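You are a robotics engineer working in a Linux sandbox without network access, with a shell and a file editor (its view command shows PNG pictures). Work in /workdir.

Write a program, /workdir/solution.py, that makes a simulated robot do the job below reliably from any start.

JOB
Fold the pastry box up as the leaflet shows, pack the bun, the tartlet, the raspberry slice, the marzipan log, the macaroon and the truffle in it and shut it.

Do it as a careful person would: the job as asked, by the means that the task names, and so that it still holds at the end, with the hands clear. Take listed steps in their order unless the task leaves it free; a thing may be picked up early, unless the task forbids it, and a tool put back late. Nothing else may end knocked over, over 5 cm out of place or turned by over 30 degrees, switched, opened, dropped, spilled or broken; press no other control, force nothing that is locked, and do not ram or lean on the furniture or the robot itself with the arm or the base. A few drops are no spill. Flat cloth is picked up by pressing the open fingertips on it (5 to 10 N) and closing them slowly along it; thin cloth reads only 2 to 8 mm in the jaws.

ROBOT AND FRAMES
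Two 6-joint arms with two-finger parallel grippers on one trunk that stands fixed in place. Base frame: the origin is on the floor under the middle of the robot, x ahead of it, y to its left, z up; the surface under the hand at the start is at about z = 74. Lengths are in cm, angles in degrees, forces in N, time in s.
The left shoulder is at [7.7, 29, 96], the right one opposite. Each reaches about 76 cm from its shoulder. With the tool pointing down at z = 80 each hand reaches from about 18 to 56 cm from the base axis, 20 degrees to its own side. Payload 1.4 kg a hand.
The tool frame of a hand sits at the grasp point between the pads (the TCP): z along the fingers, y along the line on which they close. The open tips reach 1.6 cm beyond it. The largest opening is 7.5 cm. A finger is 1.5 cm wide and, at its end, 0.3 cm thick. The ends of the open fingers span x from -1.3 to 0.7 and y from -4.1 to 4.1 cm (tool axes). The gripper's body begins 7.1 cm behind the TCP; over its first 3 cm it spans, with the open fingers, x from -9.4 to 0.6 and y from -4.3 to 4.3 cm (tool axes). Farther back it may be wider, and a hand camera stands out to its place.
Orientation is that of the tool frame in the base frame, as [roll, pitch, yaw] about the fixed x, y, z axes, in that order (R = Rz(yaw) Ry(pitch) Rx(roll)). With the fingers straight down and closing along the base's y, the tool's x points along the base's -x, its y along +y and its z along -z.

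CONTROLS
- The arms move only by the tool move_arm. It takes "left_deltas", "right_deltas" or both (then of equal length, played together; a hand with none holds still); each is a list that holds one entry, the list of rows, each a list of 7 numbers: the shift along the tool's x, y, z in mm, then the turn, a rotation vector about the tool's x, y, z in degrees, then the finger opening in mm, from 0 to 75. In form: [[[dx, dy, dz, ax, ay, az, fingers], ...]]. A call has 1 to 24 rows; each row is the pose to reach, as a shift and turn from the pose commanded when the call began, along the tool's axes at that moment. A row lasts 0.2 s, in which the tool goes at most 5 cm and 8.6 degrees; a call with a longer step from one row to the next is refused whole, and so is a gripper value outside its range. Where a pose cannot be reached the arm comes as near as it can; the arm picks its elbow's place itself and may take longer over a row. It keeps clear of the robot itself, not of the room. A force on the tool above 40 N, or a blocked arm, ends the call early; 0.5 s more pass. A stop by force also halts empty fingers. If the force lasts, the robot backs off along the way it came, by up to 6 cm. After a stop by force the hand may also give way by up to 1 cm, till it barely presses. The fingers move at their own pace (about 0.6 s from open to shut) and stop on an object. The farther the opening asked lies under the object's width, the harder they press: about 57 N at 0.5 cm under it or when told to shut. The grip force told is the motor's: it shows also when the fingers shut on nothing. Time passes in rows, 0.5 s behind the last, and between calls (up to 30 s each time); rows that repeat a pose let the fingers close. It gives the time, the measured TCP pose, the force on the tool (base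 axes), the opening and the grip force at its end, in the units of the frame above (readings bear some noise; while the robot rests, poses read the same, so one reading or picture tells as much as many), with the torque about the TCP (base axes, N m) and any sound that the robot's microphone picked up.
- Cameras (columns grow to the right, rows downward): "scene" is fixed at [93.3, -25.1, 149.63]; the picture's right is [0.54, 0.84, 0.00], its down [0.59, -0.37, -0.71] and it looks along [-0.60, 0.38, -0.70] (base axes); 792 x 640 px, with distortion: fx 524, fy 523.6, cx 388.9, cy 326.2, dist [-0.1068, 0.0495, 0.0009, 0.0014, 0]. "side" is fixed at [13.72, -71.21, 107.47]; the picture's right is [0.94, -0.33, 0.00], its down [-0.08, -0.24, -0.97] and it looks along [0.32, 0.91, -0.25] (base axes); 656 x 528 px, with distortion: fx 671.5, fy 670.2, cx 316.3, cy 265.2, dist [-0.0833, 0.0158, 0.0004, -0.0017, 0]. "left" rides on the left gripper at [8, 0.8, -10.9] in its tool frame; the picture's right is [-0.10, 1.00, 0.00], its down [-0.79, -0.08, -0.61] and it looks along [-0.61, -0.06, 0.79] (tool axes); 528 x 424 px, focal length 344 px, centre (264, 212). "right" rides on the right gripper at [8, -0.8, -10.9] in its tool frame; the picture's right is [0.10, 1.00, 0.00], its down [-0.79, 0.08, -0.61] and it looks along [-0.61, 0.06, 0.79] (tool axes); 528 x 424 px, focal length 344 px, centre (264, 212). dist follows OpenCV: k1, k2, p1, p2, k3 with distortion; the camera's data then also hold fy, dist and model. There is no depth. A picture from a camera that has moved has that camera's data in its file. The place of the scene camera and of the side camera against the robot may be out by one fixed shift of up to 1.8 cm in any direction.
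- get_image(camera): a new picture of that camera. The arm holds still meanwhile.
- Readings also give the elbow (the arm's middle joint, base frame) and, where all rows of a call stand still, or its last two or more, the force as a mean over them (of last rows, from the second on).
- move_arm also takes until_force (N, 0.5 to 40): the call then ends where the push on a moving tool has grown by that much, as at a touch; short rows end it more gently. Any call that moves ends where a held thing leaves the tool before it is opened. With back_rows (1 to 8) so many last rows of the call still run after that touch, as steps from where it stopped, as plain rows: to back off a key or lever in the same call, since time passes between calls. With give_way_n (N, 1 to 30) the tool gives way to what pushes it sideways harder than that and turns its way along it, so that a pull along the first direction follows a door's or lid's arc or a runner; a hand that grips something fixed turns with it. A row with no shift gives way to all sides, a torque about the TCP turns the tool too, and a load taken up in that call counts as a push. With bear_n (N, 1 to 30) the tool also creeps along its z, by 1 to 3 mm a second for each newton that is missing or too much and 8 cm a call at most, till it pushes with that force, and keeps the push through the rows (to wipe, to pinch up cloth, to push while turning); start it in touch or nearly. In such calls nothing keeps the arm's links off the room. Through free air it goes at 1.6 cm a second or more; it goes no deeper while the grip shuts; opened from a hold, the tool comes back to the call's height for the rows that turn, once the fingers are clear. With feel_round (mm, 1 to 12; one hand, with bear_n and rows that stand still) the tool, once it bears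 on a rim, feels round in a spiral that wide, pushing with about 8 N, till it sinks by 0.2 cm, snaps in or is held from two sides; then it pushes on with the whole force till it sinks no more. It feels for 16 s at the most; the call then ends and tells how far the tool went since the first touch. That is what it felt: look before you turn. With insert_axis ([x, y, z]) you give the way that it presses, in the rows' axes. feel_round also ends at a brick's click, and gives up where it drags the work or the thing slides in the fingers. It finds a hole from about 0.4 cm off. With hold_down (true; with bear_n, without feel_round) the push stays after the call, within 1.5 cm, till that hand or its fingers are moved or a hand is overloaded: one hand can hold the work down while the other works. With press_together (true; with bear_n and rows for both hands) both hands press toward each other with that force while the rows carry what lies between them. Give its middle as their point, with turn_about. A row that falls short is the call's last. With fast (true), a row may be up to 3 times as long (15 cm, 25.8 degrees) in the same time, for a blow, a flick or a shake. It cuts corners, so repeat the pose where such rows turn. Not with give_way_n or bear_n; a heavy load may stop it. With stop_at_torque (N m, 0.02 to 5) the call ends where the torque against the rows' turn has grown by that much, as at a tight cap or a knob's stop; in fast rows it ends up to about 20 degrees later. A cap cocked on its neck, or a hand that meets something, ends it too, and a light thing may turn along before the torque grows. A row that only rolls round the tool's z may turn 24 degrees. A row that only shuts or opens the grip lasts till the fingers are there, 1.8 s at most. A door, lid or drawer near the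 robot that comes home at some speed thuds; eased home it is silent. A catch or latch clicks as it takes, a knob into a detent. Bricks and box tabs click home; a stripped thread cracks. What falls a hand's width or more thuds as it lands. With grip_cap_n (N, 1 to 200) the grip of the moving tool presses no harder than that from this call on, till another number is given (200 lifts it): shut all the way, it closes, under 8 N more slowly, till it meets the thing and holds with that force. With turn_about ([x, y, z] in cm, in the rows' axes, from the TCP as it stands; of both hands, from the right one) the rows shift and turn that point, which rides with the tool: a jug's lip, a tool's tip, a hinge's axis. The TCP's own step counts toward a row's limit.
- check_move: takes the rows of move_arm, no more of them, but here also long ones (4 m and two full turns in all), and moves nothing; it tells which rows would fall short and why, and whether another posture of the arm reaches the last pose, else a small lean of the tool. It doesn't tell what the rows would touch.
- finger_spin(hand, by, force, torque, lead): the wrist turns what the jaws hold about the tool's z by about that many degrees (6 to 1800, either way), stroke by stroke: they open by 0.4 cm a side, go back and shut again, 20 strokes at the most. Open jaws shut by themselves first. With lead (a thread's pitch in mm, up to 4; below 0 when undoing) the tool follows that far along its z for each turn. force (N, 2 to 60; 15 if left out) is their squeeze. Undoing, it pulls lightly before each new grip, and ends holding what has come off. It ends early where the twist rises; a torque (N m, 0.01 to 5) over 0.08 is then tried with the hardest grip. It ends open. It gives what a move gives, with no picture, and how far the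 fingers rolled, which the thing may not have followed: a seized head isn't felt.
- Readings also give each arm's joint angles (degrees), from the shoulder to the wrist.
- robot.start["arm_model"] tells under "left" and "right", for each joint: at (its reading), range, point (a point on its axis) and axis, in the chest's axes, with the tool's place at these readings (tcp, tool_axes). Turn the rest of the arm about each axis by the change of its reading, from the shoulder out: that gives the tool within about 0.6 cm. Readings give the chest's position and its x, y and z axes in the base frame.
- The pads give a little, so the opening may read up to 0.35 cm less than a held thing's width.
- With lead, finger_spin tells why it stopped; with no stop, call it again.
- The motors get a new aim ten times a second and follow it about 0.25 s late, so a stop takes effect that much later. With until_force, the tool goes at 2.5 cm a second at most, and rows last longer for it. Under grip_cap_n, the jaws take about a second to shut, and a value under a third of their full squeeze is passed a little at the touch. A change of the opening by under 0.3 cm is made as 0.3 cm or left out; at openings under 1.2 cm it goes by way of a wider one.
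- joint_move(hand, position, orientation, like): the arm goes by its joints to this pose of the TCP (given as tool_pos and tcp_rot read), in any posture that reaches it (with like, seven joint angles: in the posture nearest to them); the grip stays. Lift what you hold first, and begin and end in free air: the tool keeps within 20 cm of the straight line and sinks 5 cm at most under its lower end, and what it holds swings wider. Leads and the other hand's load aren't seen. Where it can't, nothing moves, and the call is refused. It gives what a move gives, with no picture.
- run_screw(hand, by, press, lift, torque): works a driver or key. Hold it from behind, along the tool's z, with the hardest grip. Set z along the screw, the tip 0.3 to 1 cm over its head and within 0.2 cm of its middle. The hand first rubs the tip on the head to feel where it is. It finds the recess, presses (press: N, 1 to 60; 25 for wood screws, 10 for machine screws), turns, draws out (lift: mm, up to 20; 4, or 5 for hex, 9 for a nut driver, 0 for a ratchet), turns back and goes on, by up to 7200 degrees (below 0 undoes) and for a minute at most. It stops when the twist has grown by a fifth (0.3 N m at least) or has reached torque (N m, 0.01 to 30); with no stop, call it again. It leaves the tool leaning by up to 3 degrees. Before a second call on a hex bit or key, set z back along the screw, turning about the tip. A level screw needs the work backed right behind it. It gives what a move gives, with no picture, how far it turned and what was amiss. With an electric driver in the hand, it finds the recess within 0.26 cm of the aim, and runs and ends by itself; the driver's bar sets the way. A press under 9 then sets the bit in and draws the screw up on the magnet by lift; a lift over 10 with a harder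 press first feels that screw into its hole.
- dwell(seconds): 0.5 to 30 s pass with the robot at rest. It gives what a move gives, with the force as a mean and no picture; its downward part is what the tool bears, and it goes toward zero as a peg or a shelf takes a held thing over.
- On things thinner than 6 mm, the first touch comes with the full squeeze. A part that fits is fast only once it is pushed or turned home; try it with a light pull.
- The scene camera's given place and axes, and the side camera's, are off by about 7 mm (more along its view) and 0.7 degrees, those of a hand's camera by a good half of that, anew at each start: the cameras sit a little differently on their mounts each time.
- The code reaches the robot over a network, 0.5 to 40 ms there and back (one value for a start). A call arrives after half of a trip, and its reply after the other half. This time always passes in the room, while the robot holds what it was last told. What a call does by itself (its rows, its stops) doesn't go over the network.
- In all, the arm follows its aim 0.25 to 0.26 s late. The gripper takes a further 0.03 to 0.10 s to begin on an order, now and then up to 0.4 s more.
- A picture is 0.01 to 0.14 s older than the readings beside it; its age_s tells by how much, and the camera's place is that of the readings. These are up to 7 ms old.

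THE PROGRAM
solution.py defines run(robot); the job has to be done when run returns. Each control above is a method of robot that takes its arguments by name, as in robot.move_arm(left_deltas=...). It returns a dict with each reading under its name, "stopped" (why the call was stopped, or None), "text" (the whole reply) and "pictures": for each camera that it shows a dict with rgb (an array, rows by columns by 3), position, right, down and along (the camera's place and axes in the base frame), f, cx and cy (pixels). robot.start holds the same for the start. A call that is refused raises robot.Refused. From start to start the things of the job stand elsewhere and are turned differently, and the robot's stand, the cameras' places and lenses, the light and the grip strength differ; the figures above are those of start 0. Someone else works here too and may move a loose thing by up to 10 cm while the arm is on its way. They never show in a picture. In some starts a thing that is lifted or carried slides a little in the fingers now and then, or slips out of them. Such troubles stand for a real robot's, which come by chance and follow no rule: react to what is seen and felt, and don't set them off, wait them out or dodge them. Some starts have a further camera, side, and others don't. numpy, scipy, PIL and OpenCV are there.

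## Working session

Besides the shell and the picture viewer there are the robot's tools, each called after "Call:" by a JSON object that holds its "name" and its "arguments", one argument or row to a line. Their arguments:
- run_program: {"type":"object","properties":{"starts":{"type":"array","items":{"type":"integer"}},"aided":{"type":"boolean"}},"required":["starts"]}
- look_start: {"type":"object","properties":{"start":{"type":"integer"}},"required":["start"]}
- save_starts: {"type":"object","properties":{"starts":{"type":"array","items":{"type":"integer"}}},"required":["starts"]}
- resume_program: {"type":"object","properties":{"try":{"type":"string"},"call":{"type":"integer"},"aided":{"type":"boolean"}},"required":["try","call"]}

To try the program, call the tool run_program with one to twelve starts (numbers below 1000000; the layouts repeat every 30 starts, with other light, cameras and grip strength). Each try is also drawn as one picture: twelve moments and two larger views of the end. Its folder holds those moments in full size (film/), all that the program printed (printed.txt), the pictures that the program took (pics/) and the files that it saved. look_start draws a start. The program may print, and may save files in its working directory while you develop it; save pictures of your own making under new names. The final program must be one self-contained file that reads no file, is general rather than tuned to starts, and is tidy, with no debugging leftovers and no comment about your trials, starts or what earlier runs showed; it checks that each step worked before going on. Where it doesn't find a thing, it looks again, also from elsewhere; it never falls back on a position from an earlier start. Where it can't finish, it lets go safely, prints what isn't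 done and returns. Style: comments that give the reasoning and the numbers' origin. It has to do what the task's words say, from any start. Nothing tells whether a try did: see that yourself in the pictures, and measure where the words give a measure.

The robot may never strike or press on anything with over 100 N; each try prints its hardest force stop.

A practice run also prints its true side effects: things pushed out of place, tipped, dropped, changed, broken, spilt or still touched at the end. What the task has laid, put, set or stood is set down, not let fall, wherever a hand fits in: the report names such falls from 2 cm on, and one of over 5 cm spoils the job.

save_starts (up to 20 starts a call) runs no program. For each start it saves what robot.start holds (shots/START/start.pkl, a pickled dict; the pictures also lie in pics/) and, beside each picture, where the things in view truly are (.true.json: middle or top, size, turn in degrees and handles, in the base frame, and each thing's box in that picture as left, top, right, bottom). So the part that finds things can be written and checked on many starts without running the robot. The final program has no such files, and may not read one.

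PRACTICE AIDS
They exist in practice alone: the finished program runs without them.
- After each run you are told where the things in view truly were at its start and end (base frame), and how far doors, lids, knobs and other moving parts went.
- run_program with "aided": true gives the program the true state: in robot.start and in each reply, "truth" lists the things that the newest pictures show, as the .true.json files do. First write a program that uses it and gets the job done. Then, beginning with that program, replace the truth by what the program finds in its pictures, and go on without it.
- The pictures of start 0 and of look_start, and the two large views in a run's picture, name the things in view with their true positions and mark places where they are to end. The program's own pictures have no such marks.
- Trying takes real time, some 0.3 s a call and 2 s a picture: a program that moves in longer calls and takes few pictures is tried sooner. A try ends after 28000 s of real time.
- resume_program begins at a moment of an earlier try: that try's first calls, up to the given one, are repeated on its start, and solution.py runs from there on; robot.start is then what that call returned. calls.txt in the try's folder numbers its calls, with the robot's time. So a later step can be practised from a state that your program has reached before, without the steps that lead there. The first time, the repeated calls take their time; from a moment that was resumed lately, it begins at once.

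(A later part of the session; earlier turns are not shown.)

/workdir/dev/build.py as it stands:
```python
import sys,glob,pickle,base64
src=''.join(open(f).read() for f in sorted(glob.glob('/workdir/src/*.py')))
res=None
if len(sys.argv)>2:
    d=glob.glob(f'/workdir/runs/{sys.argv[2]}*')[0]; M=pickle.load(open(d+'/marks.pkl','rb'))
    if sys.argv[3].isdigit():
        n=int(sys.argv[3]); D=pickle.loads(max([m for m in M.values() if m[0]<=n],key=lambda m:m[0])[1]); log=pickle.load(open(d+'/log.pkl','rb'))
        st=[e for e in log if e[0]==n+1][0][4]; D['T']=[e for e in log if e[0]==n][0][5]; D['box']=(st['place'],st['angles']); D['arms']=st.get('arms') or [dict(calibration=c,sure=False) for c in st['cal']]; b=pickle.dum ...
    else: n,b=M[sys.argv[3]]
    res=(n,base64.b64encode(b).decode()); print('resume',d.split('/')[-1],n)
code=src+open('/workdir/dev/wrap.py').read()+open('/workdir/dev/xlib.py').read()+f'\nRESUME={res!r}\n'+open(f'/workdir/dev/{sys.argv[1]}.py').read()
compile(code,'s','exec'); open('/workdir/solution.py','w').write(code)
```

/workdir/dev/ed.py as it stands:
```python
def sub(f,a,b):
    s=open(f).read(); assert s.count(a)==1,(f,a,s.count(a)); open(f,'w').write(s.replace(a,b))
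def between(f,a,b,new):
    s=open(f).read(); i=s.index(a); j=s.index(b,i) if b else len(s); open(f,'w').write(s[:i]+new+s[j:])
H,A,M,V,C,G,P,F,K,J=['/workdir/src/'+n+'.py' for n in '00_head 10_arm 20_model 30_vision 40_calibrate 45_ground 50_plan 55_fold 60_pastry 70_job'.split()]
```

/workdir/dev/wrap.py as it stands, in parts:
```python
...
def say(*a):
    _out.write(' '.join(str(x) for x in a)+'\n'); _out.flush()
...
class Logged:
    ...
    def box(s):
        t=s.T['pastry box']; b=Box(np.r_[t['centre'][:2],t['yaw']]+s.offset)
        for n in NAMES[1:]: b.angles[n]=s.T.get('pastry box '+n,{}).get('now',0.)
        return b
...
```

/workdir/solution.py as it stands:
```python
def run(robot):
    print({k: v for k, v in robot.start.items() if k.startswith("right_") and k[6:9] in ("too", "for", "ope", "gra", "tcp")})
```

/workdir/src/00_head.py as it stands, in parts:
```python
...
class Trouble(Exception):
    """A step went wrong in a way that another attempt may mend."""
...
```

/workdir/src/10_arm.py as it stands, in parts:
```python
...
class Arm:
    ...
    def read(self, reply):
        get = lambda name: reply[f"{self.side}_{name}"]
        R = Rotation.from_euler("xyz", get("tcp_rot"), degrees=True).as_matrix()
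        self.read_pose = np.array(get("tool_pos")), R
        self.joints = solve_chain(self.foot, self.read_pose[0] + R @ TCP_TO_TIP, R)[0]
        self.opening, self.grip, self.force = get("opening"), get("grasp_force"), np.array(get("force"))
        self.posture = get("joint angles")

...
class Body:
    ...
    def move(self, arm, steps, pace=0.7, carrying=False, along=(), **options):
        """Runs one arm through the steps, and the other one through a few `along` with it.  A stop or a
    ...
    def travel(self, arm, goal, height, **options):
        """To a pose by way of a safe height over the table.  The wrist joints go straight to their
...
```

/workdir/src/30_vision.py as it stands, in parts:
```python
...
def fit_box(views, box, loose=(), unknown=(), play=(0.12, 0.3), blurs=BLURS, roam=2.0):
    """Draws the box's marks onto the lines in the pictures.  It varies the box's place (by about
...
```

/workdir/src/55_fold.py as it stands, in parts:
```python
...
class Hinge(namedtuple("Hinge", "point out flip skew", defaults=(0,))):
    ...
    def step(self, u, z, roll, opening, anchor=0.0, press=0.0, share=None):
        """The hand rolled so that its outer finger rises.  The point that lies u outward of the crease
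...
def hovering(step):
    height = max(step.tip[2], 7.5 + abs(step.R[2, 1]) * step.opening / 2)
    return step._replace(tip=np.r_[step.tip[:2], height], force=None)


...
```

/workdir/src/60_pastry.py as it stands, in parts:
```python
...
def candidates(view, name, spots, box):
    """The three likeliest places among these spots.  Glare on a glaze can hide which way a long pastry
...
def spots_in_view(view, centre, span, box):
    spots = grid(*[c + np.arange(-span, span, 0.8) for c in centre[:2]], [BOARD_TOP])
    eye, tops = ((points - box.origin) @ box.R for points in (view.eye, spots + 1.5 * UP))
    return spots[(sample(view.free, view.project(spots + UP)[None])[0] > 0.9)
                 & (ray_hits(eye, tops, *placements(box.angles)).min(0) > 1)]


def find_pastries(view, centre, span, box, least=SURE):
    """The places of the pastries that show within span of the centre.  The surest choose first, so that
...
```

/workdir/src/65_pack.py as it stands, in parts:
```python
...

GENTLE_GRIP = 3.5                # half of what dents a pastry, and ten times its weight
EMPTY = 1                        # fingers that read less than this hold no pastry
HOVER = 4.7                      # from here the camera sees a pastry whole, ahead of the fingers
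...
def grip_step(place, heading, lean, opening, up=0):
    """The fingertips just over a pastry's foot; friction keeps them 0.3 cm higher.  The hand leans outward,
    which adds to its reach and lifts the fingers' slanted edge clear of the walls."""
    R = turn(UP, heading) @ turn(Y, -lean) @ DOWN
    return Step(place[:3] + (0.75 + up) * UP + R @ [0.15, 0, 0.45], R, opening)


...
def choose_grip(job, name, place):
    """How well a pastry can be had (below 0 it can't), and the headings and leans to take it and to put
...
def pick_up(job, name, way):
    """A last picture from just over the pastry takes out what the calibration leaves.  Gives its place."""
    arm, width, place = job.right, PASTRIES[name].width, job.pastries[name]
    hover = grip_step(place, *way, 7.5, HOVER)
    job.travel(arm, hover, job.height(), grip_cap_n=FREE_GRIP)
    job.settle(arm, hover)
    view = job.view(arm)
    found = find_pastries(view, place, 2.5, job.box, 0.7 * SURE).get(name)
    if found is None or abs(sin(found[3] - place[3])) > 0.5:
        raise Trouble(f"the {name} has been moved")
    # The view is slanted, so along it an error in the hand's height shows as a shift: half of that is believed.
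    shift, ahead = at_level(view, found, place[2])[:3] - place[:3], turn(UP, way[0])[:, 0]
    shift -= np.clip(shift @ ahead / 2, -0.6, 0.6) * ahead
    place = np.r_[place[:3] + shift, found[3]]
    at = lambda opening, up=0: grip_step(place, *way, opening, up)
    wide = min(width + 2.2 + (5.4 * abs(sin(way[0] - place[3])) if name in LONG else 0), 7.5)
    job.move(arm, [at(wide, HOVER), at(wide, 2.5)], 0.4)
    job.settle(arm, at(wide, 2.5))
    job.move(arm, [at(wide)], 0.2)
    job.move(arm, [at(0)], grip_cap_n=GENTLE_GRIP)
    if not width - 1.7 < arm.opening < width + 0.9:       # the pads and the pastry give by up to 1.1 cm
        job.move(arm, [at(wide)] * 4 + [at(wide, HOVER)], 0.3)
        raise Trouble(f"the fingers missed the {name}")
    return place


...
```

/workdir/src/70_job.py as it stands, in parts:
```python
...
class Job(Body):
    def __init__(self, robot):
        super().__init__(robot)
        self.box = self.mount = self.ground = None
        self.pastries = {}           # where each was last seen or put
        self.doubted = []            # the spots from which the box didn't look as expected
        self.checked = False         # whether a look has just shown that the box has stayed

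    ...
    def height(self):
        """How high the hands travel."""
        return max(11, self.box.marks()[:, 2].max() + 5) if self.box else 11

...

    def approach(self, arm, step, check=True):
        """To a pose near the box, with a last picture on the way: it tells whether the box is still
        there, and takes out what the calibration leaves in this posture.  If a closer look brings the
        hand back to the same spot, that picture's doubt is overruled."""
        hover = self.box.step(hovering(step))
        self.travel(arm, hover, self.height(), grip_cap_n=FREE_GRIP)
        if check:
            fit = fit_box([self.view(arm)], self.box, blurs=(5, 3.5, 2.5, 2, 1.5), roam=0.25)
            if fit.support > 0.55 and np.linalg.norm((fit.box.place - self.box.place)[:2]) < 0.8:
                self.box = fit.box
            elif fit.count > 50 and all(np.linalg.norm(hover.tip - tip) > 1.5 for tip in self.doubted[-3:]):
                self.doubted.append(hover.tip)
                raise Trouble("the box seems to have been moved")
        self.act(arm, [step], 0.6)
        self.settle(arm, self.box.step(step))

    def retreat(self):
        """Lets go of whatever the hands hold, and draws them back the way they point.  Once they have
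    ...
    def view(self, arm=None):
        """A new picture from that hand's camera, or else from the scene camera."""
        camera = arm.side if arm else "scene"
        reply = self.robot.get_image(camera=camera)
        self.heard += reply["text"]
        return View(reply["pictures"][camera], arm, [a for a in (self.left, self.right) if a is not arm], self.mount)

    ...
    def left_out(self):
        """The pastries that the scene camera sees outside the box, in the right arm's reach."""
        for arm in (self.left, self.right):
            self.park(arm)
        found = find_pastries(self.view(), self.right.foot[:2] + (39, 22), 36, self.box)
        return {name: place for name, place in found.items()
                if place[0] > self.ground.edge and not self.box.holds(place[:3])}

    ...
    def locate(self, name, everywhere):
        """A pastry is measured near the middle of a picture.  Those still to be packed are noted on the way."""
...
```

```bash
cd /workdir; python - <<'E'
exec(open('dev/ed.py').read())
Q='/workdir/src/65_pack.py'
sub(Q,'''    found = find_pastries(view, place, 2.5, job.box, 0.7 * SURE).get(name)
    if found is None or abs(sin(found[3] - place[3])) > 0.5:
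        raise Trouble(f"the {name} has been moved")
''','''    options = candidates(view, name, spots_in_view(view, place, 2.5, job.box), job.box)
    sure, _, found = max(options, key=lambda option: option[0], default=(0, name, place))
    if sure < 0.7 * SURE or abs(sin(found[3] - place[3])) > 0.5:
        job.doubt(hover.tip, f"the {name} seems to have been moved")
        found = place
''')
between(J,'''    def approach(self, arm, step, check=True):''','''        self.act(arm, [step], 0.6)''','''    def doubt(self, spot, why):
        """A picture on the way doesn't show a thing where it should be.  If a closer look has just
        brought the hand back to the same spot, that picture is overruled."""
        if all(np.linalg.norm(spot - other) > 1.5 for other in self.doubted[-3:]):
            self.doubted.append(spot)
            raise Trouble(why)

    def approach(self, arm, step, check=True):
        """To a pose near the box, with a last picture on the way: it tells whether the box is still
        there, and takes out what the calibration leaves in this posture."""
        hover = self.box.step(hovering(step))
        self.travel(arm, hover, self.height(), grip_cap_n=FREE_GRIP)
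        if check:
            fit = fit_box([self.view(arm)], self.box, blurs=(5, 3.5, 2.5, 2, 1.5), roam=0.25)
            if fit.support > 0.55 and np.linalg.norm((fit.box.place - self.box.place)[:2]) < 0.8:
                self.box = fit.box
            elif fit.count > 50:
                self.doubt(hover.tip, "the box seems to have been moved")
''')
sub(J,"# the spots from which the box didn't look as expected","# the spots from which a thing didn't look as expected")
E
sed -n 47,80p dev/xlib.py | cut -c1-220; cat > dev/x14.py <<'E'
def main(job):
    global GENTLE_GRIP
    r=job.robot; job.pastries=job.left_out(); arm=job.right
    name='raspberry slice'
    for _ in range(3):
        try:
            place=job.locate(name,everywhere=True); w,take,put=choose_grip(job,name,place); GENTLE_GRIP=2; place=pick_up(job,name,take); break
        except Trouble as e: say('>>',e); job.retreat()
    at=lambda o,up=0: grip_step(place,*take,o,up)
    for cap in (2,1,2,1.5,2.5,3.5,5,7,9,12,20):
        job.move(arm,[at(5)]*4); job.move(arm,[at(0)],grip_cap_n=cap); a=(arm.opening,arm.grip)
        job.move(arm,[at(0)]*6); b=(arm.opening,arm.grip); job.move(arm,[at(0)]*6,grip_cap_n=1); c=(arm.opening,arm.grip)
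        job.view(arm); say('>> X',cap,a,b,c,{k:v for k,v in r.T[name].items() if k!='name'})
    job.move(arm,[at(5)]*4+[at(5,5)])
E
python dev/build.py x14 082_start77 pack
```

```text
_trace(globals(),'pick_up',after=lambda out,job,n,w: say('>> P pick',_perr(job,n,out),'o%.1f'%job.right.opening),before=lambda *a:None)
_trace(globals(),'carry',before=lambda *a:None)
_trace(globals(),'set_down',before=lambda *a:None)
_trace(Job,'box_has_stayed',after=lambda out,job: out or say('>> P BOX MOVED'))
TRUE_ANGLES=False
STAGES=dict(bearings=lambda j:j.get_bearings(),sides=lambda j:j.fold_sides(),rcal=lambda j:j.calibrate_right(),ears=lambda j:j.fold_ears(),hook=lambda j:j.crease_hook(),front=lambda j:j.fold_front(),
  wings=lambda j:[j.fold_flap(n,86) for n in('left lid wing','right lid wing')],flap=lambda j:j.fold_flap('lid flap',74),back=lambda j:j.fold_back(),pack=lambda j:[j.pack(n) for n in PASTRIES]+[j.pack_strays()],shut=lamb
def stages(job,a,b):
    k=list(STAGES)
    for n in k[k.index(a):k.index(b)+1]: STAGES[n](job); job.robot.mark(n)
resume 082_start77 805
```

```bash
cd /workdir; python dev/build.py x14 082_start77 back; grep MARK runs/082_start77/out.txt | tr '\n' ' '
```

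```text
resume 082_start77 661
== MARK bearings 25 == MARK sides 176 == MARK rcal 210 == MARK ears 257 == MARK hook 312 == MARK front 402 == MARK wings 556 == MARK flap 602 == MARK back 661 == MARK pack 805 == MARK shut 833 
```

Call:
{"name": "resume_program", "arguments": {
  "try": "082_start77",
  "call": 661,
  "aided": true
}}

```text
start 77: the program ran to its end; ended at 1758 s after 76 calls; force stops 1, the hardest at 40 N; side effects: gift slice broken; picture: runs/095_start77/film.png
truly, at the start (base frame, cm): pastry box middle [40.8, 26.6, 74.1], turned -99.0 degrees; bun middle [41.1, -20.9, 75.8], turned 162.0 degrees; pastry box inside top [41.0, 26.6, 74.3], turned -99.0 degrees; tartlet middle [32.0, -17.9, 75.6], turned 162.0 degrees; raspberry slice middle [43.7, -12.8, 75.7], turned 162.0 degrees; marzipan log middle [34.6, -9.8, 75.9], turned 162.0 degrees; macaroon middle [46.4, -4.8, 75.9], turned 162.0 degrees; truffle middle [37.3, -1.7, 75.9], turned 162.0 degrees; pastry box right front ear middle [28.5, 16.8, 74.1], turned to -0.0 degrees (shut 90.0, open 0.0); pastry board middle [39.2, -11.3, 74.4], turned 162.0 degrees; pastry box right side middle [39.1, 15.2, 74.1], turned to 0.0 degrees (shut 90.0, open 0.0); pastry box front wall middle [30.4, 28.2, 74.1], turned to -0.0 degrees (shut 90.0, open 0.0); pastry box wall top middle [27.6, 28.6, 74.1], turned to -0.0 degrees (shut 90.0, open 0.0); pastry box inner wall middle [25.0, 29.0, 74.1], turned to 0.0 degrees (shut 90.0, open 0.0); pastry box right back ear middle [49.5, 13.7, 74.1], turned to 0.0 degrees (shut 90.0, open 0.0); pastry box back wall middle [51.3, 25.1, 74.1], turned to -0.0 degrees (shut 90.0, open 0.0)
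truly, at the end (base frame, cm): pastry box middle [34.0, 17.3, 74.1], turned -1.0 degrees; bun middle [41.1, -21.0, 75.8], turned 162.0 degrees; pastry box inside top [34.0, 17.5, 74.3], turned -1.0 degrees; tartlet middle [32.0, -17.9, 75.6], turned 162.0 degrees; raspberry slice middle [44.2, -13.2, 75.7], turned 161.0 degrees; marzipan log middle [34.7, -9.9, 75.9], turned 162.0 degrees; macaroon middle [46.5, -4.8, 75.9], turned 162.0 degrees; truffle middle [37.4, -1.8, 75.9], turned 162.0 degrees; pastry board middle [39.2, -11.4, 74.4], turned 162.0 degrees; pastry box lid flap middle [34.3, 37.5, 90.7], turned to 79.5 degrees (shut 90.0, open 0.0); pastry box left lid wing middle [25.5, 32.7, 84.7], turned to 90.3 degrees (shut 90.0, open 0.0); pastry box lid middle [34.2, 33.8, 83.3], turned to 6.9 degrees (shut 90.0, open 0.0); pastry box right front ear middle [40.1, 9.4, 76.5], turned to 89.6 degrees (shut 90.0, open 0.0); pastry box wall top middle [33.9, 9.4, 79.0], turned to 80.7 degrees (shut 90.0, open 0.0); pastry box front wall middle [33.9, 9.1, 76.6], turned to 89.5 degrees (shut 90.0, open 0.0); pastry box inner wall middle [33.9, 9.8, 76.7], turned to 98.3 degrees (shut 90.0, open 0.0)
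truly, parts that move: pastry box right front ear turns from 90 (shut) to 0 (open) degrees: -0 at the start, -6.7 to 149.4 on the way, 89.6 at the end; pastry box right side turns from 90 (shut) to 0 (open) degrees: 0 at the start, 0 to 139.4 on the way, 90.9 at the end; pastry box front wall turns from 90 (shut) to 0 (open) degrees: -0 at the start, -2.1 to 93 on the way, 89.5 at the end; pastry box wall top turns from 90 (shut) to 0 (open) degrees: -0 at the start, -0.2 to 106.7 on the way, 80.7 at the end; pastry box inner wall turns from 90 (shut) to 0 (open) degrees: 0 at the start, -2.8 to 108.4 on the way, 98.3 at the end; pastry box right back ear turns from 90 (shut) to 0 (open) degrees: 0 at the start, -7 to 152 on the way, 90 at the end; pastry box back wall turns from 90 (shut) to 0 (open) degrees: -0 at the start, -0.6 to 43.3 on the way, 43.3 at the end; pastry box left front ear turns from 90 (shut) to 0 (open) degrees: -0 at the start, -2.5 to 148.6 on the way, 89.6 at the end
```

```bash
cd /workdir; grep -E '^>> X|^!!' runs/095_start77/out.txt | cut -c1-250
```

```text
>> X 2 (2.78, 3.9) (2.76, 3.2) (2.76, 3.4) {'centre': [43.7, -13.2, 75.7], 'size': [5.4, 3.2, 1.8], 'yaw': 161.0, 'tilt': 0, 'foot_top_z': [74.8, 76.6]}
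>> X 1 (2.68, 4.3) (2.68, 4.4) (2.68, 4.4) {'centre': [43.8, -13.2, 75.7], 'size': [5.4, 3.2, 1.8], 'yaw': 161.0, 'tilt': 0, 'foot_top_z': [74.8, 76.6]}
>> X 2 (2.78, 4.4) (2.76, 3.1) (2.76, 2.8) {'centre': [43.8, -13.1, 75.7], 'size': [5.4, 3.2, 1.8], 'yaw': 161.0, 'tilt': 0, 'foot_top_z': [74.8, 76.6]}
>> X 1.5 (2.76, 5.0) (2.72, 4.4) (2.72, 3.3) {'centre': [43.8, -13.2, 75.7], 'size': [5.4, 3.2, 1.8], 'yaw': 161.0, 'tilt': 0, 'foot_top_z': [74.8, 76.6]}
>> X 2.5 (2.88, 1.9) (2.88, 2.0) (2.88, 1.6) {'centre': [43.9, -13.1, 75.7], 'size': [5.4, 3.2, 1.8], 'yaw': 161.0, 'tilt': 0, 'foot_top_z': [74.8, 76.6]}
>> X 3.5 (2.84, 2.4) (2.54, 6.9) (2.56, 5.4) {'centre': [43.9, -13.2, 75.7], 'size': [5.4, 3.2, 1.8], 'yaw': 161.0, 'tilt': 0, 'foot_top_z': [74.8, 76.6]}
>> X 5 (2.62, 4.5) (2.64, 4.5) (2.64, 4.0) {'centre': [44.0, -13.2, 75.7], 'size': [5.4, 3.2, 1.8], 'yaw': 161.0, 'tilt': 0, 'foot_top_z': [74.8, 76.6]}
>> X 7 (2.44, 10.4) (2.38, 7.4) (2.46, 6.0) {'centre': [44.0, -13.2, 75.7], 'size': [5.4, 3.2, 1.8], 'yaw': 161.0, 'tilt': 0, 'foot_top_z': [74.8, 76.6]}
>> X 9 (2.44, 6.7) (2.42, 6.7) (2.16, 6.0) {'centre': [44.1, -13.2, 75.7], 'size': [5.4, 3.2, 1.8], 'yaw': 161.0, 'tilt': 0, 'foot_top_z': [74.8, 76.6]}
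>> X 12 (2.16, 7.7) (2.04, 10.0) (2.04, 5.7) {'centre': [44.2, -13.1, 75.7], 'size': [5.4, 3.2, 1.8], 'yaw': 161.0, 'tilt': 1, 'foot_top_z': [74.8, 76.6]}
>> X 20 (1.82, 14.1) (1.62, 15.4) (1.68, 5.2) {'centre': [44.2, -13.2, 75.7], 'size': [5.4, 3.2, 1.8], 'yaw': 161.0, 'tilt': 1, 'foot_top_z': [74.8, 76.6]}
```

```bash
cd /workdir; python - <<'E'
exec(open('dev/ed.py').read())
Q='/workdir/src/65_pack.py'
sub(Q,'''GENTLE_GRIP = 3.5                # half of what dents a pastry, and ten times its weight
''','''# A pastry weighs about 0.35 N and dents from 7 N on.  Fingers that find themselves well under their cap
# close by 0.3 cm more, which adds 2 N on the soft bun but 5 N or more on the others: hence their low cap.
BUN_GRIP, GENTLE_GRIP = 3.5, 2
''')
sub(Q,"grip_cap_n=GENTLE_GRIP)",'grip_cap_n=BUN_GRIP if name == "bun" else GENTLE_GRIP)')
E
python dev/build.py x3; cat dev/x3.py
```

```text
def main(job): stages(job,'bearings','shut')
```

Call:
{"name": "run_program", "arguments": {
  "starts": [2010,2012,2014,2016,2017,2018,2019,2021,2022,2023,2024,2025],
  "aided": true
}}

```text
start 2010: the program ran to its end; ended at 2130 s after 893 calls; force stops 1, the hardest at 40 N; side effects: none; picture: runs/096_start2010/film.png
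truly, at the start (base frame, cm): pastry box middle [32.1, 24.5, 74.1], turned -8.0 degrees; bun middle [49.1, -23.4, 75.8], turned 162.0 degrees; pastry box inside top [32.1, 24.6, 74.3], turned -8.0 degrees; tartlet middle [40.0, -20.3, 75.6], turned 162.0 degrees; raspberry slice middle [51.8, -15.3, 75.7], turned 162.0 degrees; marzipan log middle [42.7, -12.3, 75.9], turned 162.0 degrees; macaroon middle [54.5, -7.2, 75.9], turned 162.0 degrees; truffle middle [45.4, -4.2, 75.9], turned 162.0 degrees; pastry box inner wall middle [30.0, 8.6, 74.1], turned to -0.0 degrees (shut 90.0, open 0.0); pastry box wall top middle [30.3, 11.3, 74.1], turned to -0.0 degrees (shut 90.0, open 0.0); pastry box front wall middle [30.7, 14.0, 74.1], turned to -0.0 degrees (shut 90.0, open 0.0); pastry box left front ear middle [19.2, 15.4, 74.1], turned to -0.0 degrees (shut 90.0, open 0.0); pastry board middle [47.2, -13.8, 74.4], turned 162.0 degrees; pastry box right front ear middle [42.1, 12.3, 74.1], turned to -0.0 degrees (shut 90.0, open 0.0); pastry box left side middle [20.7, 26.0, 74.1], turned to 0.0 degrees (shut 90.0, open 0.0); pastry box right side middle [43.6, 22.9, 74.1], turned to 0.0 degrees (shut 90.0, open 0.0)
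truly, at the end (base frame, cm): pastry box middle [36.4, 15.6, 74.1], turned 3.0 degrees; bun middle [32.3, 18.0, 75.3], turned -116.0 degrees; pastry box inside top [36.4, 15.7, 74.3], turned 3.0 degrees; tartlet middle [32.5, 12.1, 75.1], turned -130.0 degrees; raspberry slice middle [37.7, 12.5, 75.2], turned -88.0 degrees; marzipan log middle [37.1, 18.8, 75.4], turned -98.0 degrees; macaroon middle [41.8, 17.7, 75.4], turned -146.0 degrees; truffle middle [42.0, 12.3, 75.4], turned -151.0 degrees; pastry box lid middle [36.4, 16.3, 78.9], turned to 93.0 degrees (shut 90.0, open 0.0); pastry box wall top middle [36.9, 7.7, 79.0], turned to 81.1 degrees (shut 90.0, open 0.0); pastry box back wall middle [35.9, 23.8, 76.6], turned to 87.4 degrees (shut 90.0, open 0.0); pastry box left lid wing middle [27.7, 15.5, 77.0], turned to 91.0 degrees (shut 90.0, open 0.0); pastry box right lid wing middle [45.0, 16.5, 77.0], turned to 92.6 degrees (shut 90.0, open 0.0); pastry box left back ear middle [29.5, 23.0, 76.5], turned to 89.4 degrees (shut 90.0, open 0.0); pastry box lid flap middle [36.8, 8.5, 76.9], turned to 86.7 degrees (shut 90.0, open 0.0); pastry box left side middle [27.3, 15.0, 76.6], turned to 89.9 degrees (shut 90.0, open 0.0)
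truly, parts that move: pastry box inner wall turns from 90 (shut) to 0 (open) degrees: -0 at the start, -3.1 to 109.2 on the way, 97.9 at the end; pastry box wall top turns from 90 (shut) to 0 (open) degrees: -0 at the start, -0.2 to 107.8 on the way, 81.1 at the end; pastry box front wall turns from 90 (shut) to 0 (open) degrees: -0 at the start, -2.9 to 90.8 on the way, 89.5 at the end; pastry box left front ear turns from 90 (shut) to 0 (open) degrees: -0 at the start, -6.4 to 149 on the way, 89.6 at the end; pastry box right front ear turns from 90 (shut) to 0 (open) degrees: -0 at the start, -8 to 149 on the way, 89.6 at the end; pastry box left side turns from 90 (shut) to 0 (open) degrees: 0 at the start, 0 to 138.9 on the way, 89.9 at the end; pastry box right side turns from 90 (shut) to 0 (open) degrees: 0 at the start, 0 to 138.4 on the way, 89.1 at the end; pastry box back wall turns from 90 (shut) to 0 (open) degrees: -0 at the start, -0.8 to 90.5 on the way, 87.4 at the end

start 2012: the program ran to its end; ended at 1692 s after 653 calls; force stops 1, the hardest at 40 N; side effects: none; picture: runs/096_start2012/film.png
truly, at the start (base frame, cm): pastry box middle [42.6, 13.8, 74.1], turned -84.0 degrees; bun middle [51.2, -19.1, 75.8], turned -117.0 degrees; pastry box inside top [42.8, 13.8, 74.3], turned -84.0 degrees; tartlet middle [46.8, -27.6, 75.6], turned -117.0 degrees; raspberry slice middle [43.6, -15.2, 75.7], turned -117.0 degrees; marzipan log middle [39.2, -23.7, 75.9], turned -117.0 degrees; macaroon middle [36.0, -11.3, 75.9], turned -117.0 degrees; truffle middle [31.7, -19.8, 75.9], turned -117.0 degrees; pastry board middle [41.4, -19.4, 74.4], turned -117.0 degrees; pastry box inner wall middle [26.7, 12.0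, 74.1], turned to 0.0 degrees (shut 90.0, open 0.0); pastry box wall top middle [29.4, 12.3, 74.1], turned to -0.0 degrees (shut 90.0, open 0.0); pastry box front wall middle [32.1, 12.6, 74.1], turned to -0.0 degrees (shut 90.0, open 0.0); pastry box right front ear middle [33.2, 1.1, 74.1], turned to -0.0 degrees (shut 90.0, open 0.0); pastry box left front ear middle [30.6, 24.1, 74.1], turned to -0.0 degrees (shut 90.0, open 0.0); pastry box right side middle [43.9, 2.3, 74.1], turned to 0.0 degrees (shut 90.0, open 0.0); pastry box left side middle [41.3, 25.3, 74.1], turned to 0.0 degrees (shut 90.0, open 0.0)
truly, at the end (base frame, cm): pastry box middle [38.3, 21.2, 74.1], turned -5.0 degrees; bun middle [51.2, -19.1, 75.8], turned -117.0 degrees; pastry box inside top [38.3, 21.4, 74.3], turned -5.0 degrees; tartlet middle [46.8, -27.6, 75.6], turned -117.0 degrees; raspberry slice middle [43.6, -15.2, 75.7], turned -117.0 degrees; marzipan log middle [39.2, -23.7, 75.9], turned -117.0 degrees; macaroon middle [36.0, -11.3, 75.9], turned -117.0 degrees; truffle middle [31.7, -19.8, 75.9], turned -117.0 degrees; pastry box wall top middle [37.6, 13.4, 79.0], turned to 82.1 degrees (shut 90.0, open 0.0); pastry box left front ear middle [31.4, 13.9, 76.6], turned to 89.6 degrees (shut 90.0, open 0.0); pastry box front wall middle [37.6, 13.0, 76.6], turned to 89.4 degrees (shut 90.0, open 0.0); pastry box inner wall middle [37.7, 13.7, 76.7], turned to 96.9 degrees (shut 90.0, open 0.0); pastry box right front ear middle [43.9, 12.9, 76.6], turned to 89.6 degrees (shut 90.0, open 0.0); pastry box left side middle [29.1, 21.9, 76.6], turned to 88.9 degrees (shut 90.0, open 0.0); pastry box right side middle [47.5, 20.4, 76.6], turned to 88.9 degrees (shut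 90.0, open 0.0); pastry box left back ear middle [32.5, 29.5, 76.6], turned to 89.5 degrees (shut 90.0, open 0.0)
truly, parts that move: pastry box inner wall turns from 90 (shut) to 0 (open) degrees: 0 at the start, -3.8 to 113.3 on the way, 96.9 at the end; pastry box wall top turns from 90 (shut) to 0 (open) degrees: -0 at the start, -0.2 to 107.6 on the way, 82.1 at the end; pastry box front wall turns from 90 (shut) to 0 (open) degrees: -0 at the start, -2.2 to 91.4 on the way, 89.4 at the end; pastry box right front ear turns from 90 (shut) to 0 (open) degrees: -0 at the start, -8.5 to 149.8 on the way, 89.6 at the end; pastry box left front ear turns from 90 (shut) to 0 (open) degrees: -0 at the start, -1.3 to 148.3 on the way, 89.6 at the end; pastry box right side turns from 90 (shut) to 0 (open) degrees: 0 at the start, 0 to 138.6 on the way, 88.9 at the end; pastry box left side turns from 90 (shut) to 0 (open) degrees: 0 at the start, 0 to 135.3 on the way, 88.9 at the end; pastry box back wall turns from 90 (shut) to 0 (open) degrees: -0 at the start, -0.9 to 6.6 on the way, 0.1 at the end

start 2014: the program ran to its end; ended at 1920 s after 771 calls; force stops 0; side effects: none; picture: runs/096_start2014/film.png
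truly, at the start (base frame, cm): pastry box middle [43.9, 24.2, 74.1], turned -102.0 degrees; bun middle [55.9, 1.2, 75.8], turned -86.0 degrees; pastry box inside top [44.0, 24.2, 74.3], turned -102.0 degrees; tartlet middle [56.5, -8.4, 75.6], turned -86.0 degrees; raspberry slice middle [47.4, 0.7, 75.7], turned -86.0 degrees; marzipan log middle [48.1, -8.9, 75.9], turned -86.0 degrees; macaroon middle [39.0, 0.1, 75.9], turned -86.0 degrees; truffle middle [39.6, -9.5, 75.9], turned -86.0 degrees; pastry box right front ear middle [31.0, 15.1, 74.1], turned to -0.0 degrees (shut 90.0, open 0.0); pastry board middle [47.8, -4.1, 74.4], turned -86.0 degrees; pastry box wall top middle [30.9, 27.0, 74.1], turned to -0.0 degrees (shut 90.0, open 0.0); pastry box inner wall middle [28.2, 27.5, 74.1], turned to -0.0 degrees (shut 90.0, open 0.0); pastry box front wall middle [33.5, 26.4, 74.1], turned to -0.0 degrees (shut 90.0, open 0.0); pastry box right side middle [41.5, 12.9, 74.1], turned to 0.0 degrees (shut 90.0, open 0.0); pastry box left front ear middle [35.8, 37.7, 74.1], turned to -0.0 degrees (shut 90.0, open 0.0); pastry box right back ear middle [51.8, 10.7, 74.1], turned to 0.0 degrees (shut 90.0, open 0.0)
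truly, at the end (base frame, cm): pastry box middle [35.2, 17.2, 74.1], turned -3.0 degrees; bun middle [63.9, 6.6, 75.0], turned -61.0 degrees; pastry box inside top [35.2, 17.4, 74.3], turned -3.0 degrees; tartlet middle [56.5, -8.4, 75.6], turned -86.0 degrees; raspberry slice middle [47.5, 0.6, 75.7], turned -86.0 degrees; marzipan log middle [48.1, -9.0, 75.9], turned -86.0 degrees; macaroon middle [39.0, 0.1, 75.9], turned -87.0 degrees; truffle middle [39.6, -9.5, 75.9], turned -87.0 degrees; pastry box lid flap middle [36.2, 37.4, 90.7], turned to 79.3 degrees (shut 90.0, open 0.0); pastry board middle [47.8, -4.2, 74.4], turned -86.0 degrees; pastry box left lid wing middle [27.3, 33.0, 84.7], turned to 90.6 degrees (shut 90.0, open 0.0); pastry box lid middle [36.0, 33.8, 83.3], turned to 6.9 degrees (shut 90.0, open 0.0); pastry box right side middle [44.4, 16.8, 76.6], turned to 88.8 degrees (shut 90.0, open 0.0); pastry box wall top middle [34.8, 9.4, 79.0], turned to 81.5 degrees (shut 90.0, open 0.0); pastry box front wall middle [34.8, 9.1, 76.6], turned to 89.5 degrees (shut 90.0, open 0.0); pastry box inner wall middle [34.8, 9.8, 76.7], turned to 97.6 degrees (shut 90.0, open 0.0)
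truly, parts that move: pastry box right front ear turns from 90 (shut) to 0 (open) degrees: -0 at the start, -5.9 to 149.6 on the way, 89.6 at the end; pastry box wall top turns from 90 (shut) to 0 (open) degrees: -0 at the start, -0.1 to 107.4 on the way, 81.5 at the end; pastry box inner wall turns from 90 (shut) to 0 (open) degrees: -0 at the start, -2.8 to 109.2 on the way, 97.6 at the end; pastry box front wall turns from 90 (shut) to 0 (open) degrees: -0 at the start, -1.5 to 90.7 on the way, 89.5 at the end; pastry box right side turns from 90 (shut) to 0 (open) degrees: 0 at the start, 0 to 138.6 on the way, 88.8 at the end; pastry box left front ear turns from 90 (shut) to 0 (open) degrees: -0 at the start, -5.7 to 148.8 on the way, 89.6 at the end; pastry box right back ear turns from 90 (shut) to 0 (open) degrees: 0 at the start, -6 to 152.6 on the way, 90.1 at the end; pastry box left side turns from 90 (shut) to 0 (open) degrees: 0 at the start, 0 to 138.4 on the way, 89.6 at the end

start 2016: the program ran to its end; ended at 1899 s after 791 calls; force stops 0; side effects: none; picture: runs/096_start2016/film.png
truly, at the start (base frame, cm): pastry box middle [38.5, 13.4, 74.1], turned -102.0 degrees; bun middle [57.1, -29.4, 75.8], turned 174.0 degrees; pastry box inside top [38.6, 13.4, 74.3], turned -102.0 degrees; tartlet middle [47.6, -28.4, 75.6], turned 174.0 degrees; raspberry slice middle [58.0, -20.9, 75.7], turned 174.0 degrees; marzipan log middle [48.4, -20.0, 75.9], turned 174.0 degrees; macaroon middle [58.8, -12.4, 75.9], turned 174.0 degrees; truffle middle [49.2, -11.5, 75.9], turned 174.0 degrees; pastry box right front ear middle [25.6, 4.3, 74.1], turned to -0.0 degrees (shut 90.0, open 0.0); pastry box right side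 middle [36.1, 2.1, 74.1], turned to 0.0 degrees (shut 90.0, open 0.0); pastry box front wall middle [28.1, 15.5, 74.1], turned to -0.0 degrees (shut 90.0, open 0.0); pastry box wall top middle [25.4, 16.1, 74.1], turned to -0.0 degrees (shut 90.0, open 0.0); pastry box inner wall middle [22.8, 16.6, 74.1], turned to 0.0 degrees (shut 90.0, open 0.0); pastry box right back ear middle [46.4, 0.0, 74.1], turned to 0.0 degrees (shut 90.0, open 0.0); pastry box back wall middle [48.8, 11.3, 74.1], turned to -0.0 degrees (shut 90.0, open 0.0); pastry box left front ear middle [30.3, 26.9, 74.1], turned to -0.0 degrees (shut 90.0, open 0.0)
truly, at the end (base frame, cm): pastry box middle [34.5, 16.4, 74.1], turned 1.0 degrees; bun middle [30.2, 19.1, 75.3], turned -97.0 degrees; pastry box inside top [34.5, 16.6, 74.3], turned 1.0 degrees; tartlet middle [30.3, 13.3, 75.1], turned -96.0 degrees; raspberry slice middle [35.5, 13.5, 75.2], turned -90.0 degrees; marzipan log middle [35.4, 20.1, 75.4], turned -100.0 degrees; macaroon middle [39.6, 18.6, 75.4], turned -120.0 degrees; truffle middle [39.7, 13.1, 75.4], turned -117.0 degrees; pastry box back wall middle [34.4, 24.7, 76.6], turned to 87.4 degrees (shut 90.0, open 0.0); pastry box right back ear middle [40.9, 24.3, 76.6], turned to 89.4 degrees (shut 90.0, open 0.0); pastry box left back ear middle [27.9, 24.1, 76.6], turned to 89.6 degrees (shut 90.0, open 0.0); pastry box lid middle [34.5, 17.1, 78.9], turned to 93.1 degrees (shut 90.0, open 0.0); pastry box right lid wing middle [43.1, 16.9, 77.0], turned to 92.4 degrees (shut 90.0, open 0.0); pastry box left lid wing middle [25.8, 16.7, 77.0], turned to 89.1 degrees (shut 90.0, open 0.0); pastry box right side middle [43.7, 16.5, 76.6], turned to 89.7 degrees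 (shut 90.0, open 0.0); pastry box left side middle [25.3, 16.3, 76.6], turned to 89.5 degrees (shut 90.0, open 0.0)
truly, parts that move: pastry box right front ear turns from 90 (shut) to 0 (open) degrees: -0 at the start, -5 to 148.8 on the way, 89.6 at the end; pastry box right side turns from 90 (shut) to 0 (open) degrees: 0 at the start, 0 to 138 on the way, 89.7 at the end; pastry box front wall turns from 90 (shut) to 0 (open) degrees: -0 at the start, -2.4 to 91.1 on the way, 89.5 at the end; pastry box wall top turns from 90 (shut) to 0 (open) degrees: -0 at the start, -0.2 to 105.2 on the way, 81.2 at the end; pastry box inner wall turns from 90 (shut) to 0 (open) degrees: 0 at the start, -3 to 108 on the way, 97.9 at the end; pastry box right back ear turns from 90 (shut) to 0 (open) degrees: 0 at the start, -5.1 to 152.6 on the way, 89.4 at the end; pastry box back wall turns from 90 (shut) to 0 (open) degrees: -0 at the start, -1.1 to 90.5 on the way, 87.4 at the end; pastry box left front ear turns from 90 (shut) to 0 (open) degrees: -0 at the start, -5.8 to 148.9 on the way, 89.6 at the end

start 2017: the program ran to its end; ended at 1917 s after 787 calls; force stops 1, the hardest at 40 N; side effects: none; picture: runs/096_start2017/film.png
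truly, at the start (base frame, cm): pastry box middle [34.0, 19.3, 74.1], turned 24.0 degrees; bun middle [58.5, -15.4, 75.8], turned -63.0 degrees; pastry box inside top [33.9, 19.5, 74.3], turned 24.0 degrees; tartlet middle [62.8, -23.9, 75.6], turned -63.0 degrees; raspberry slice middle [50.9, -19.2, 75.7], turned -63.0 degrees; marzipan log middle [55.3, -27.8, 75.9], turned -63.0 degrees; macaroon middle [43.3, -23.1, 75.9], turned -63.0 degrees; truffle middle [47.7, -31.7, 75.9], turned -63.0 degrees; pastry box left front ear middle [27.8, 4.8, 74.1], turned to -0.0 degrees (shut 90.0, open 0.0); pastry box left side middle [23.4, 14.6, 74.1], turned to 0.0 degrees (shut 90.0, open 0.0); pastry box front wall middle [38.3, 9.7, 74.1], turned to -0.0 degrees (shut 90.0, open 0.0); pastry box wall top middle [39.4, 7.2, 74.1], turned to -0.0 degrees (shut 90.0, open 0.0); pastry box inner wall middle [40.5, 4.7, 74.1], turned to -0.0 degrees (shut 90.0, open 0.0); pastry box left back ear middle [19.2, 24.3, 74.1], turned to 0.0 degrees (shut 90.0, open 0.0); pastry box back wall middle [29.7, 29.0, 74.1], turned to -0.0 degrees (shut 90.0, open 0.0); pastry box right front ear middle [48.9, 14.2, 74.1], turned to -0.0 degrees (shut 90.0, open 0.0)
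truly, at the end (base frame, cm): pastry box middle [35.5, 16.4, 74.1], turned 0.0 degrees; bun middle [31.1, 19.0, 75.3], turned 7.0 degrees; pastry box inside top [35.5, 16.6, 74.3], turned 0.0 degrees; tartlet middle [31.4, 13.1, 75.1], turned 18.0 degrees; raspberry slice middle [36.4, 13.3, 75.2], turned 91.0 degrees; marzipan log middle [36.4, 19.9, 75.4], turned 80.0 degrees; macaroon middle [40.6, 18.5, 75.4], turned 15.0 degrees; truffle middle [40.9, 13.2, 75.4], turned 25.0 degrees; pastry box left back ear middle [29.0, 24.2, 76.6], turned to 89.4 degrees (shut 90.0, open 0.0); pastry box back wall middle [35.4, 24.7, 76.6], turned to 87.4 degrees (shut 90.0, open 0.0); pastry box lid middle [35.5, 17.1, 79.0], turned to 92.6 degrees (shut 90.0, open 0.0); pastry box left lid wing middle [26.8, 16.7, 77.1], turned to 91.4 degrees (shut 90.0, open 0.0); pastry box right back ear middle [41.9, 24.3, 76.6], turned to 89.4 degrees (shut 90.0, open 0.0); pastry box left side middle [26.3, 16.3, 76.6], turned to 89.5 degrees (shut 90.0, open 0.0); pastry box right lid wing middle [44.2, 16.9, 77.1], turned to 91.0 degrees (shut 90.0, open 0.0); pastry box right side middle [44.7, 16.5, 76.6], turned to 89.5 degrees (shut 90.0, open 0.0)
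truly, parts that move: pastry box left front ear turns from 90 (shut) to 0 (open) degrees: -0 at the start, -2.1 to 148.7 on the way, 89.6 at the end; pastry box left side turns from 90 (shut) to 0 (open) degrees: 0 at the start, 0 to 136 on the way, 89.5 at the end; pastry box front wall turns from 90 (shut) to 0 (open) degrees: -0 at the start, -1.2 to 90.8 on the way, 89.5 at the end; pastry box wall top turns from 90 (shut) to 0 (open) degrees: -0 at the start, -0.3 to 106.9 on the way, 80.6 at the end; pastry box inner wall turns from 90 (shut) to 0 (open) degrees: -0 at the start, -3 to 111.1 on the way, 98.4 at the end; pastry box left back ear turns from 90 (shut) to 0 (open) degrees: 0 at the start, -2.2 to 152 on the way, 89.4 at the end; pastry box back wall turns from 90 (shut) to 0 (open) degrees: -0 at the start, -0.9 to 90.5 on the way, 87.4 at the end; pastry box right front ear turns from 90 (shut) to 0 (open) degrees: -0 at the start, -8.5 to 149 on the way, 89.6 at the end

start 2018: the program ran to its end; ended at 1952 s after 785 calls; force stops 1, the hardest at 40 N; side effects: gift slice broken; picture: runs/096_start2018/film.png
truly, at the start (base frame, cm): pastry box middle [34.6, 22.0, 74.1], turned -97.0 degrees; bun middle [52.1, -7.3, 75.8], turned -111.0 degrees; pastry box inside top [34.7, 22.0, 74.3], turned -97.0 degrees; tartlet middle [48.7, -16.2, 75.6], turned -111.0 degrees; raspberry slice middle [44.2, -4.2, 75.7], turned -111.0 degrees; marzipan log middle [40.7, -13.2, 75.9], turned -111.0 degrees; macaroon middle [36.2, -1.2, 75.9], turned -111.0 degrees; truffle middle [32.8, -10.1, 75.9], turned -111.0 degrees; pastry box right side middle [33.2, 10.6, 74.1], turned to 0.0 degrees (shut 90.0, open 0.0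); pastry box right front ear middle [22.5, 11.9, 74.1], turned to -0.0 degrees (shut 90.0, open 0.0); pastry box front wall middle [24.0, 23.3, 74.1], turned to -0.0 degrees (shut 90.0, open 0.0); pastry box wall top middle [21.3, 23.7, 74.1], turned to -0.0 degrees (shut 90.0, open 0.0); pastry box inner wall middle [18.7, 24.0, 74.1], turned to 0.0 degrees (shut 90.0, open 0.0); pastry box right back ear middle [43.6, 9.3, 74.1], turned to 0.0 degrees (shut 90.0, open 0.0); pastry box back wall middle [45.1, 20.8, 74.1], turned to -0.0 degrees (shut 90.0, open 0.0); pastry box left side middle [35.9, 33.5, 74.1], turned to 0.0 degrees (shut 90.0, open 0.0)
truly, at the end (base frame, cm): pastry box middle [36.6, 16.6, 74.1], turned 3.0 degrees; bun middle [32.5, 18.6, 75.3], turned -51.0 degrees; pastry box inside top [36.6, 16.7, 74.3], turned 3.0 degrees; tartlet middle [32.8, 12.9, 75.1], turned -39.0 degrees; raspberry slice middle [37.9, 13.1, 75.2], turned -88.0 degrees; marzipan log middle [37.3, 20.0, 75.4], turned -97.0 degrees; macaroon middle [41.7, 18.6, 75.4], turned -71.0 degrees; truffle middle [42.1, 13.2, 75.4], turned -60.0 degrees; pastry box left back ear middle [29.8, 24.1, 76.6], turned to 89.4 degrees (shut 90.0, open 0.0); pastry box back wall middle [36.2, 24.8, 76.6], turned to 87.4 degrees (shut 90.0, open 0.0); pastry box lid middle [36.6, 17.3, 78.9], turned to 92.6 degrees (shut 90.0, open 0.0); pastry box right back ear middle [42.7, 24.7, 76.6], turned to 89.4 degrees (shut 90.0, open 0.0); pastry box left lid wing middle [27.9, 16.6, 77.1], turned to 90.4 degrees (shut 90.0, open 0.0); pastry box left side middle [27.4, 16.1, 76.6], turned to 89.5 degrees (shut 90.0, open 0.0); pastry box right lid wing middle [45.3, 17.4, 77.1], turned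 to 90.5 degrees (shut 90.0, open 0.0); pastry box right side middle [45.8, 17.0, 76.6], turned to 89.5 degrees (shut 90.0, open 0.0)
truly, parts that move: pastry box right side turns from 90 (shut) to 0 (open) degrees: 0 at the start, 0 to 138.5 on the way, 89.5 at the end; pastry box right front ear turns from 90 (shut) to 0 (open) degrees: -0 at the start, -5.8 to 149.2 on the way, 89.6 at the end; pastry box front wall turns from 90 (shut) to 0 (open) degrees: -0 at the start, -2.8 to 90.8 on the way, 89.5 at the end; pastry box wall top turns from 90 (shut) to 0 (open) degrees: -0 at the start, -0.2 to 106.4 on the way, 81.1 at the end; pastry box inner wall turns from 90 (shut) to 0 (open) degrees: 0 at the start, -3.3 to 108.8 on the way, 97.9 at the end; pastry box right back ear turns from 90 (shut) to 0 (open) degrees: 0 at the start, -6 to 152.6 on the way, 89.4 at the end; pastry box back wall turns from 90 (shut) to 0 (open) degrees: -0 at the start, -1.2 to 90.5 on the way, 87.4 at the end; pastry box left side turns from 90 (shut) to 0 (open) degrees: 0 at the start, 0 to 139.2 on the way, 89.5 at the end

start 2019: the program ran to its end; ended at 470 s after 192 calls; force stops 0; side effects: none; picture: runs/096_start2019/film.png
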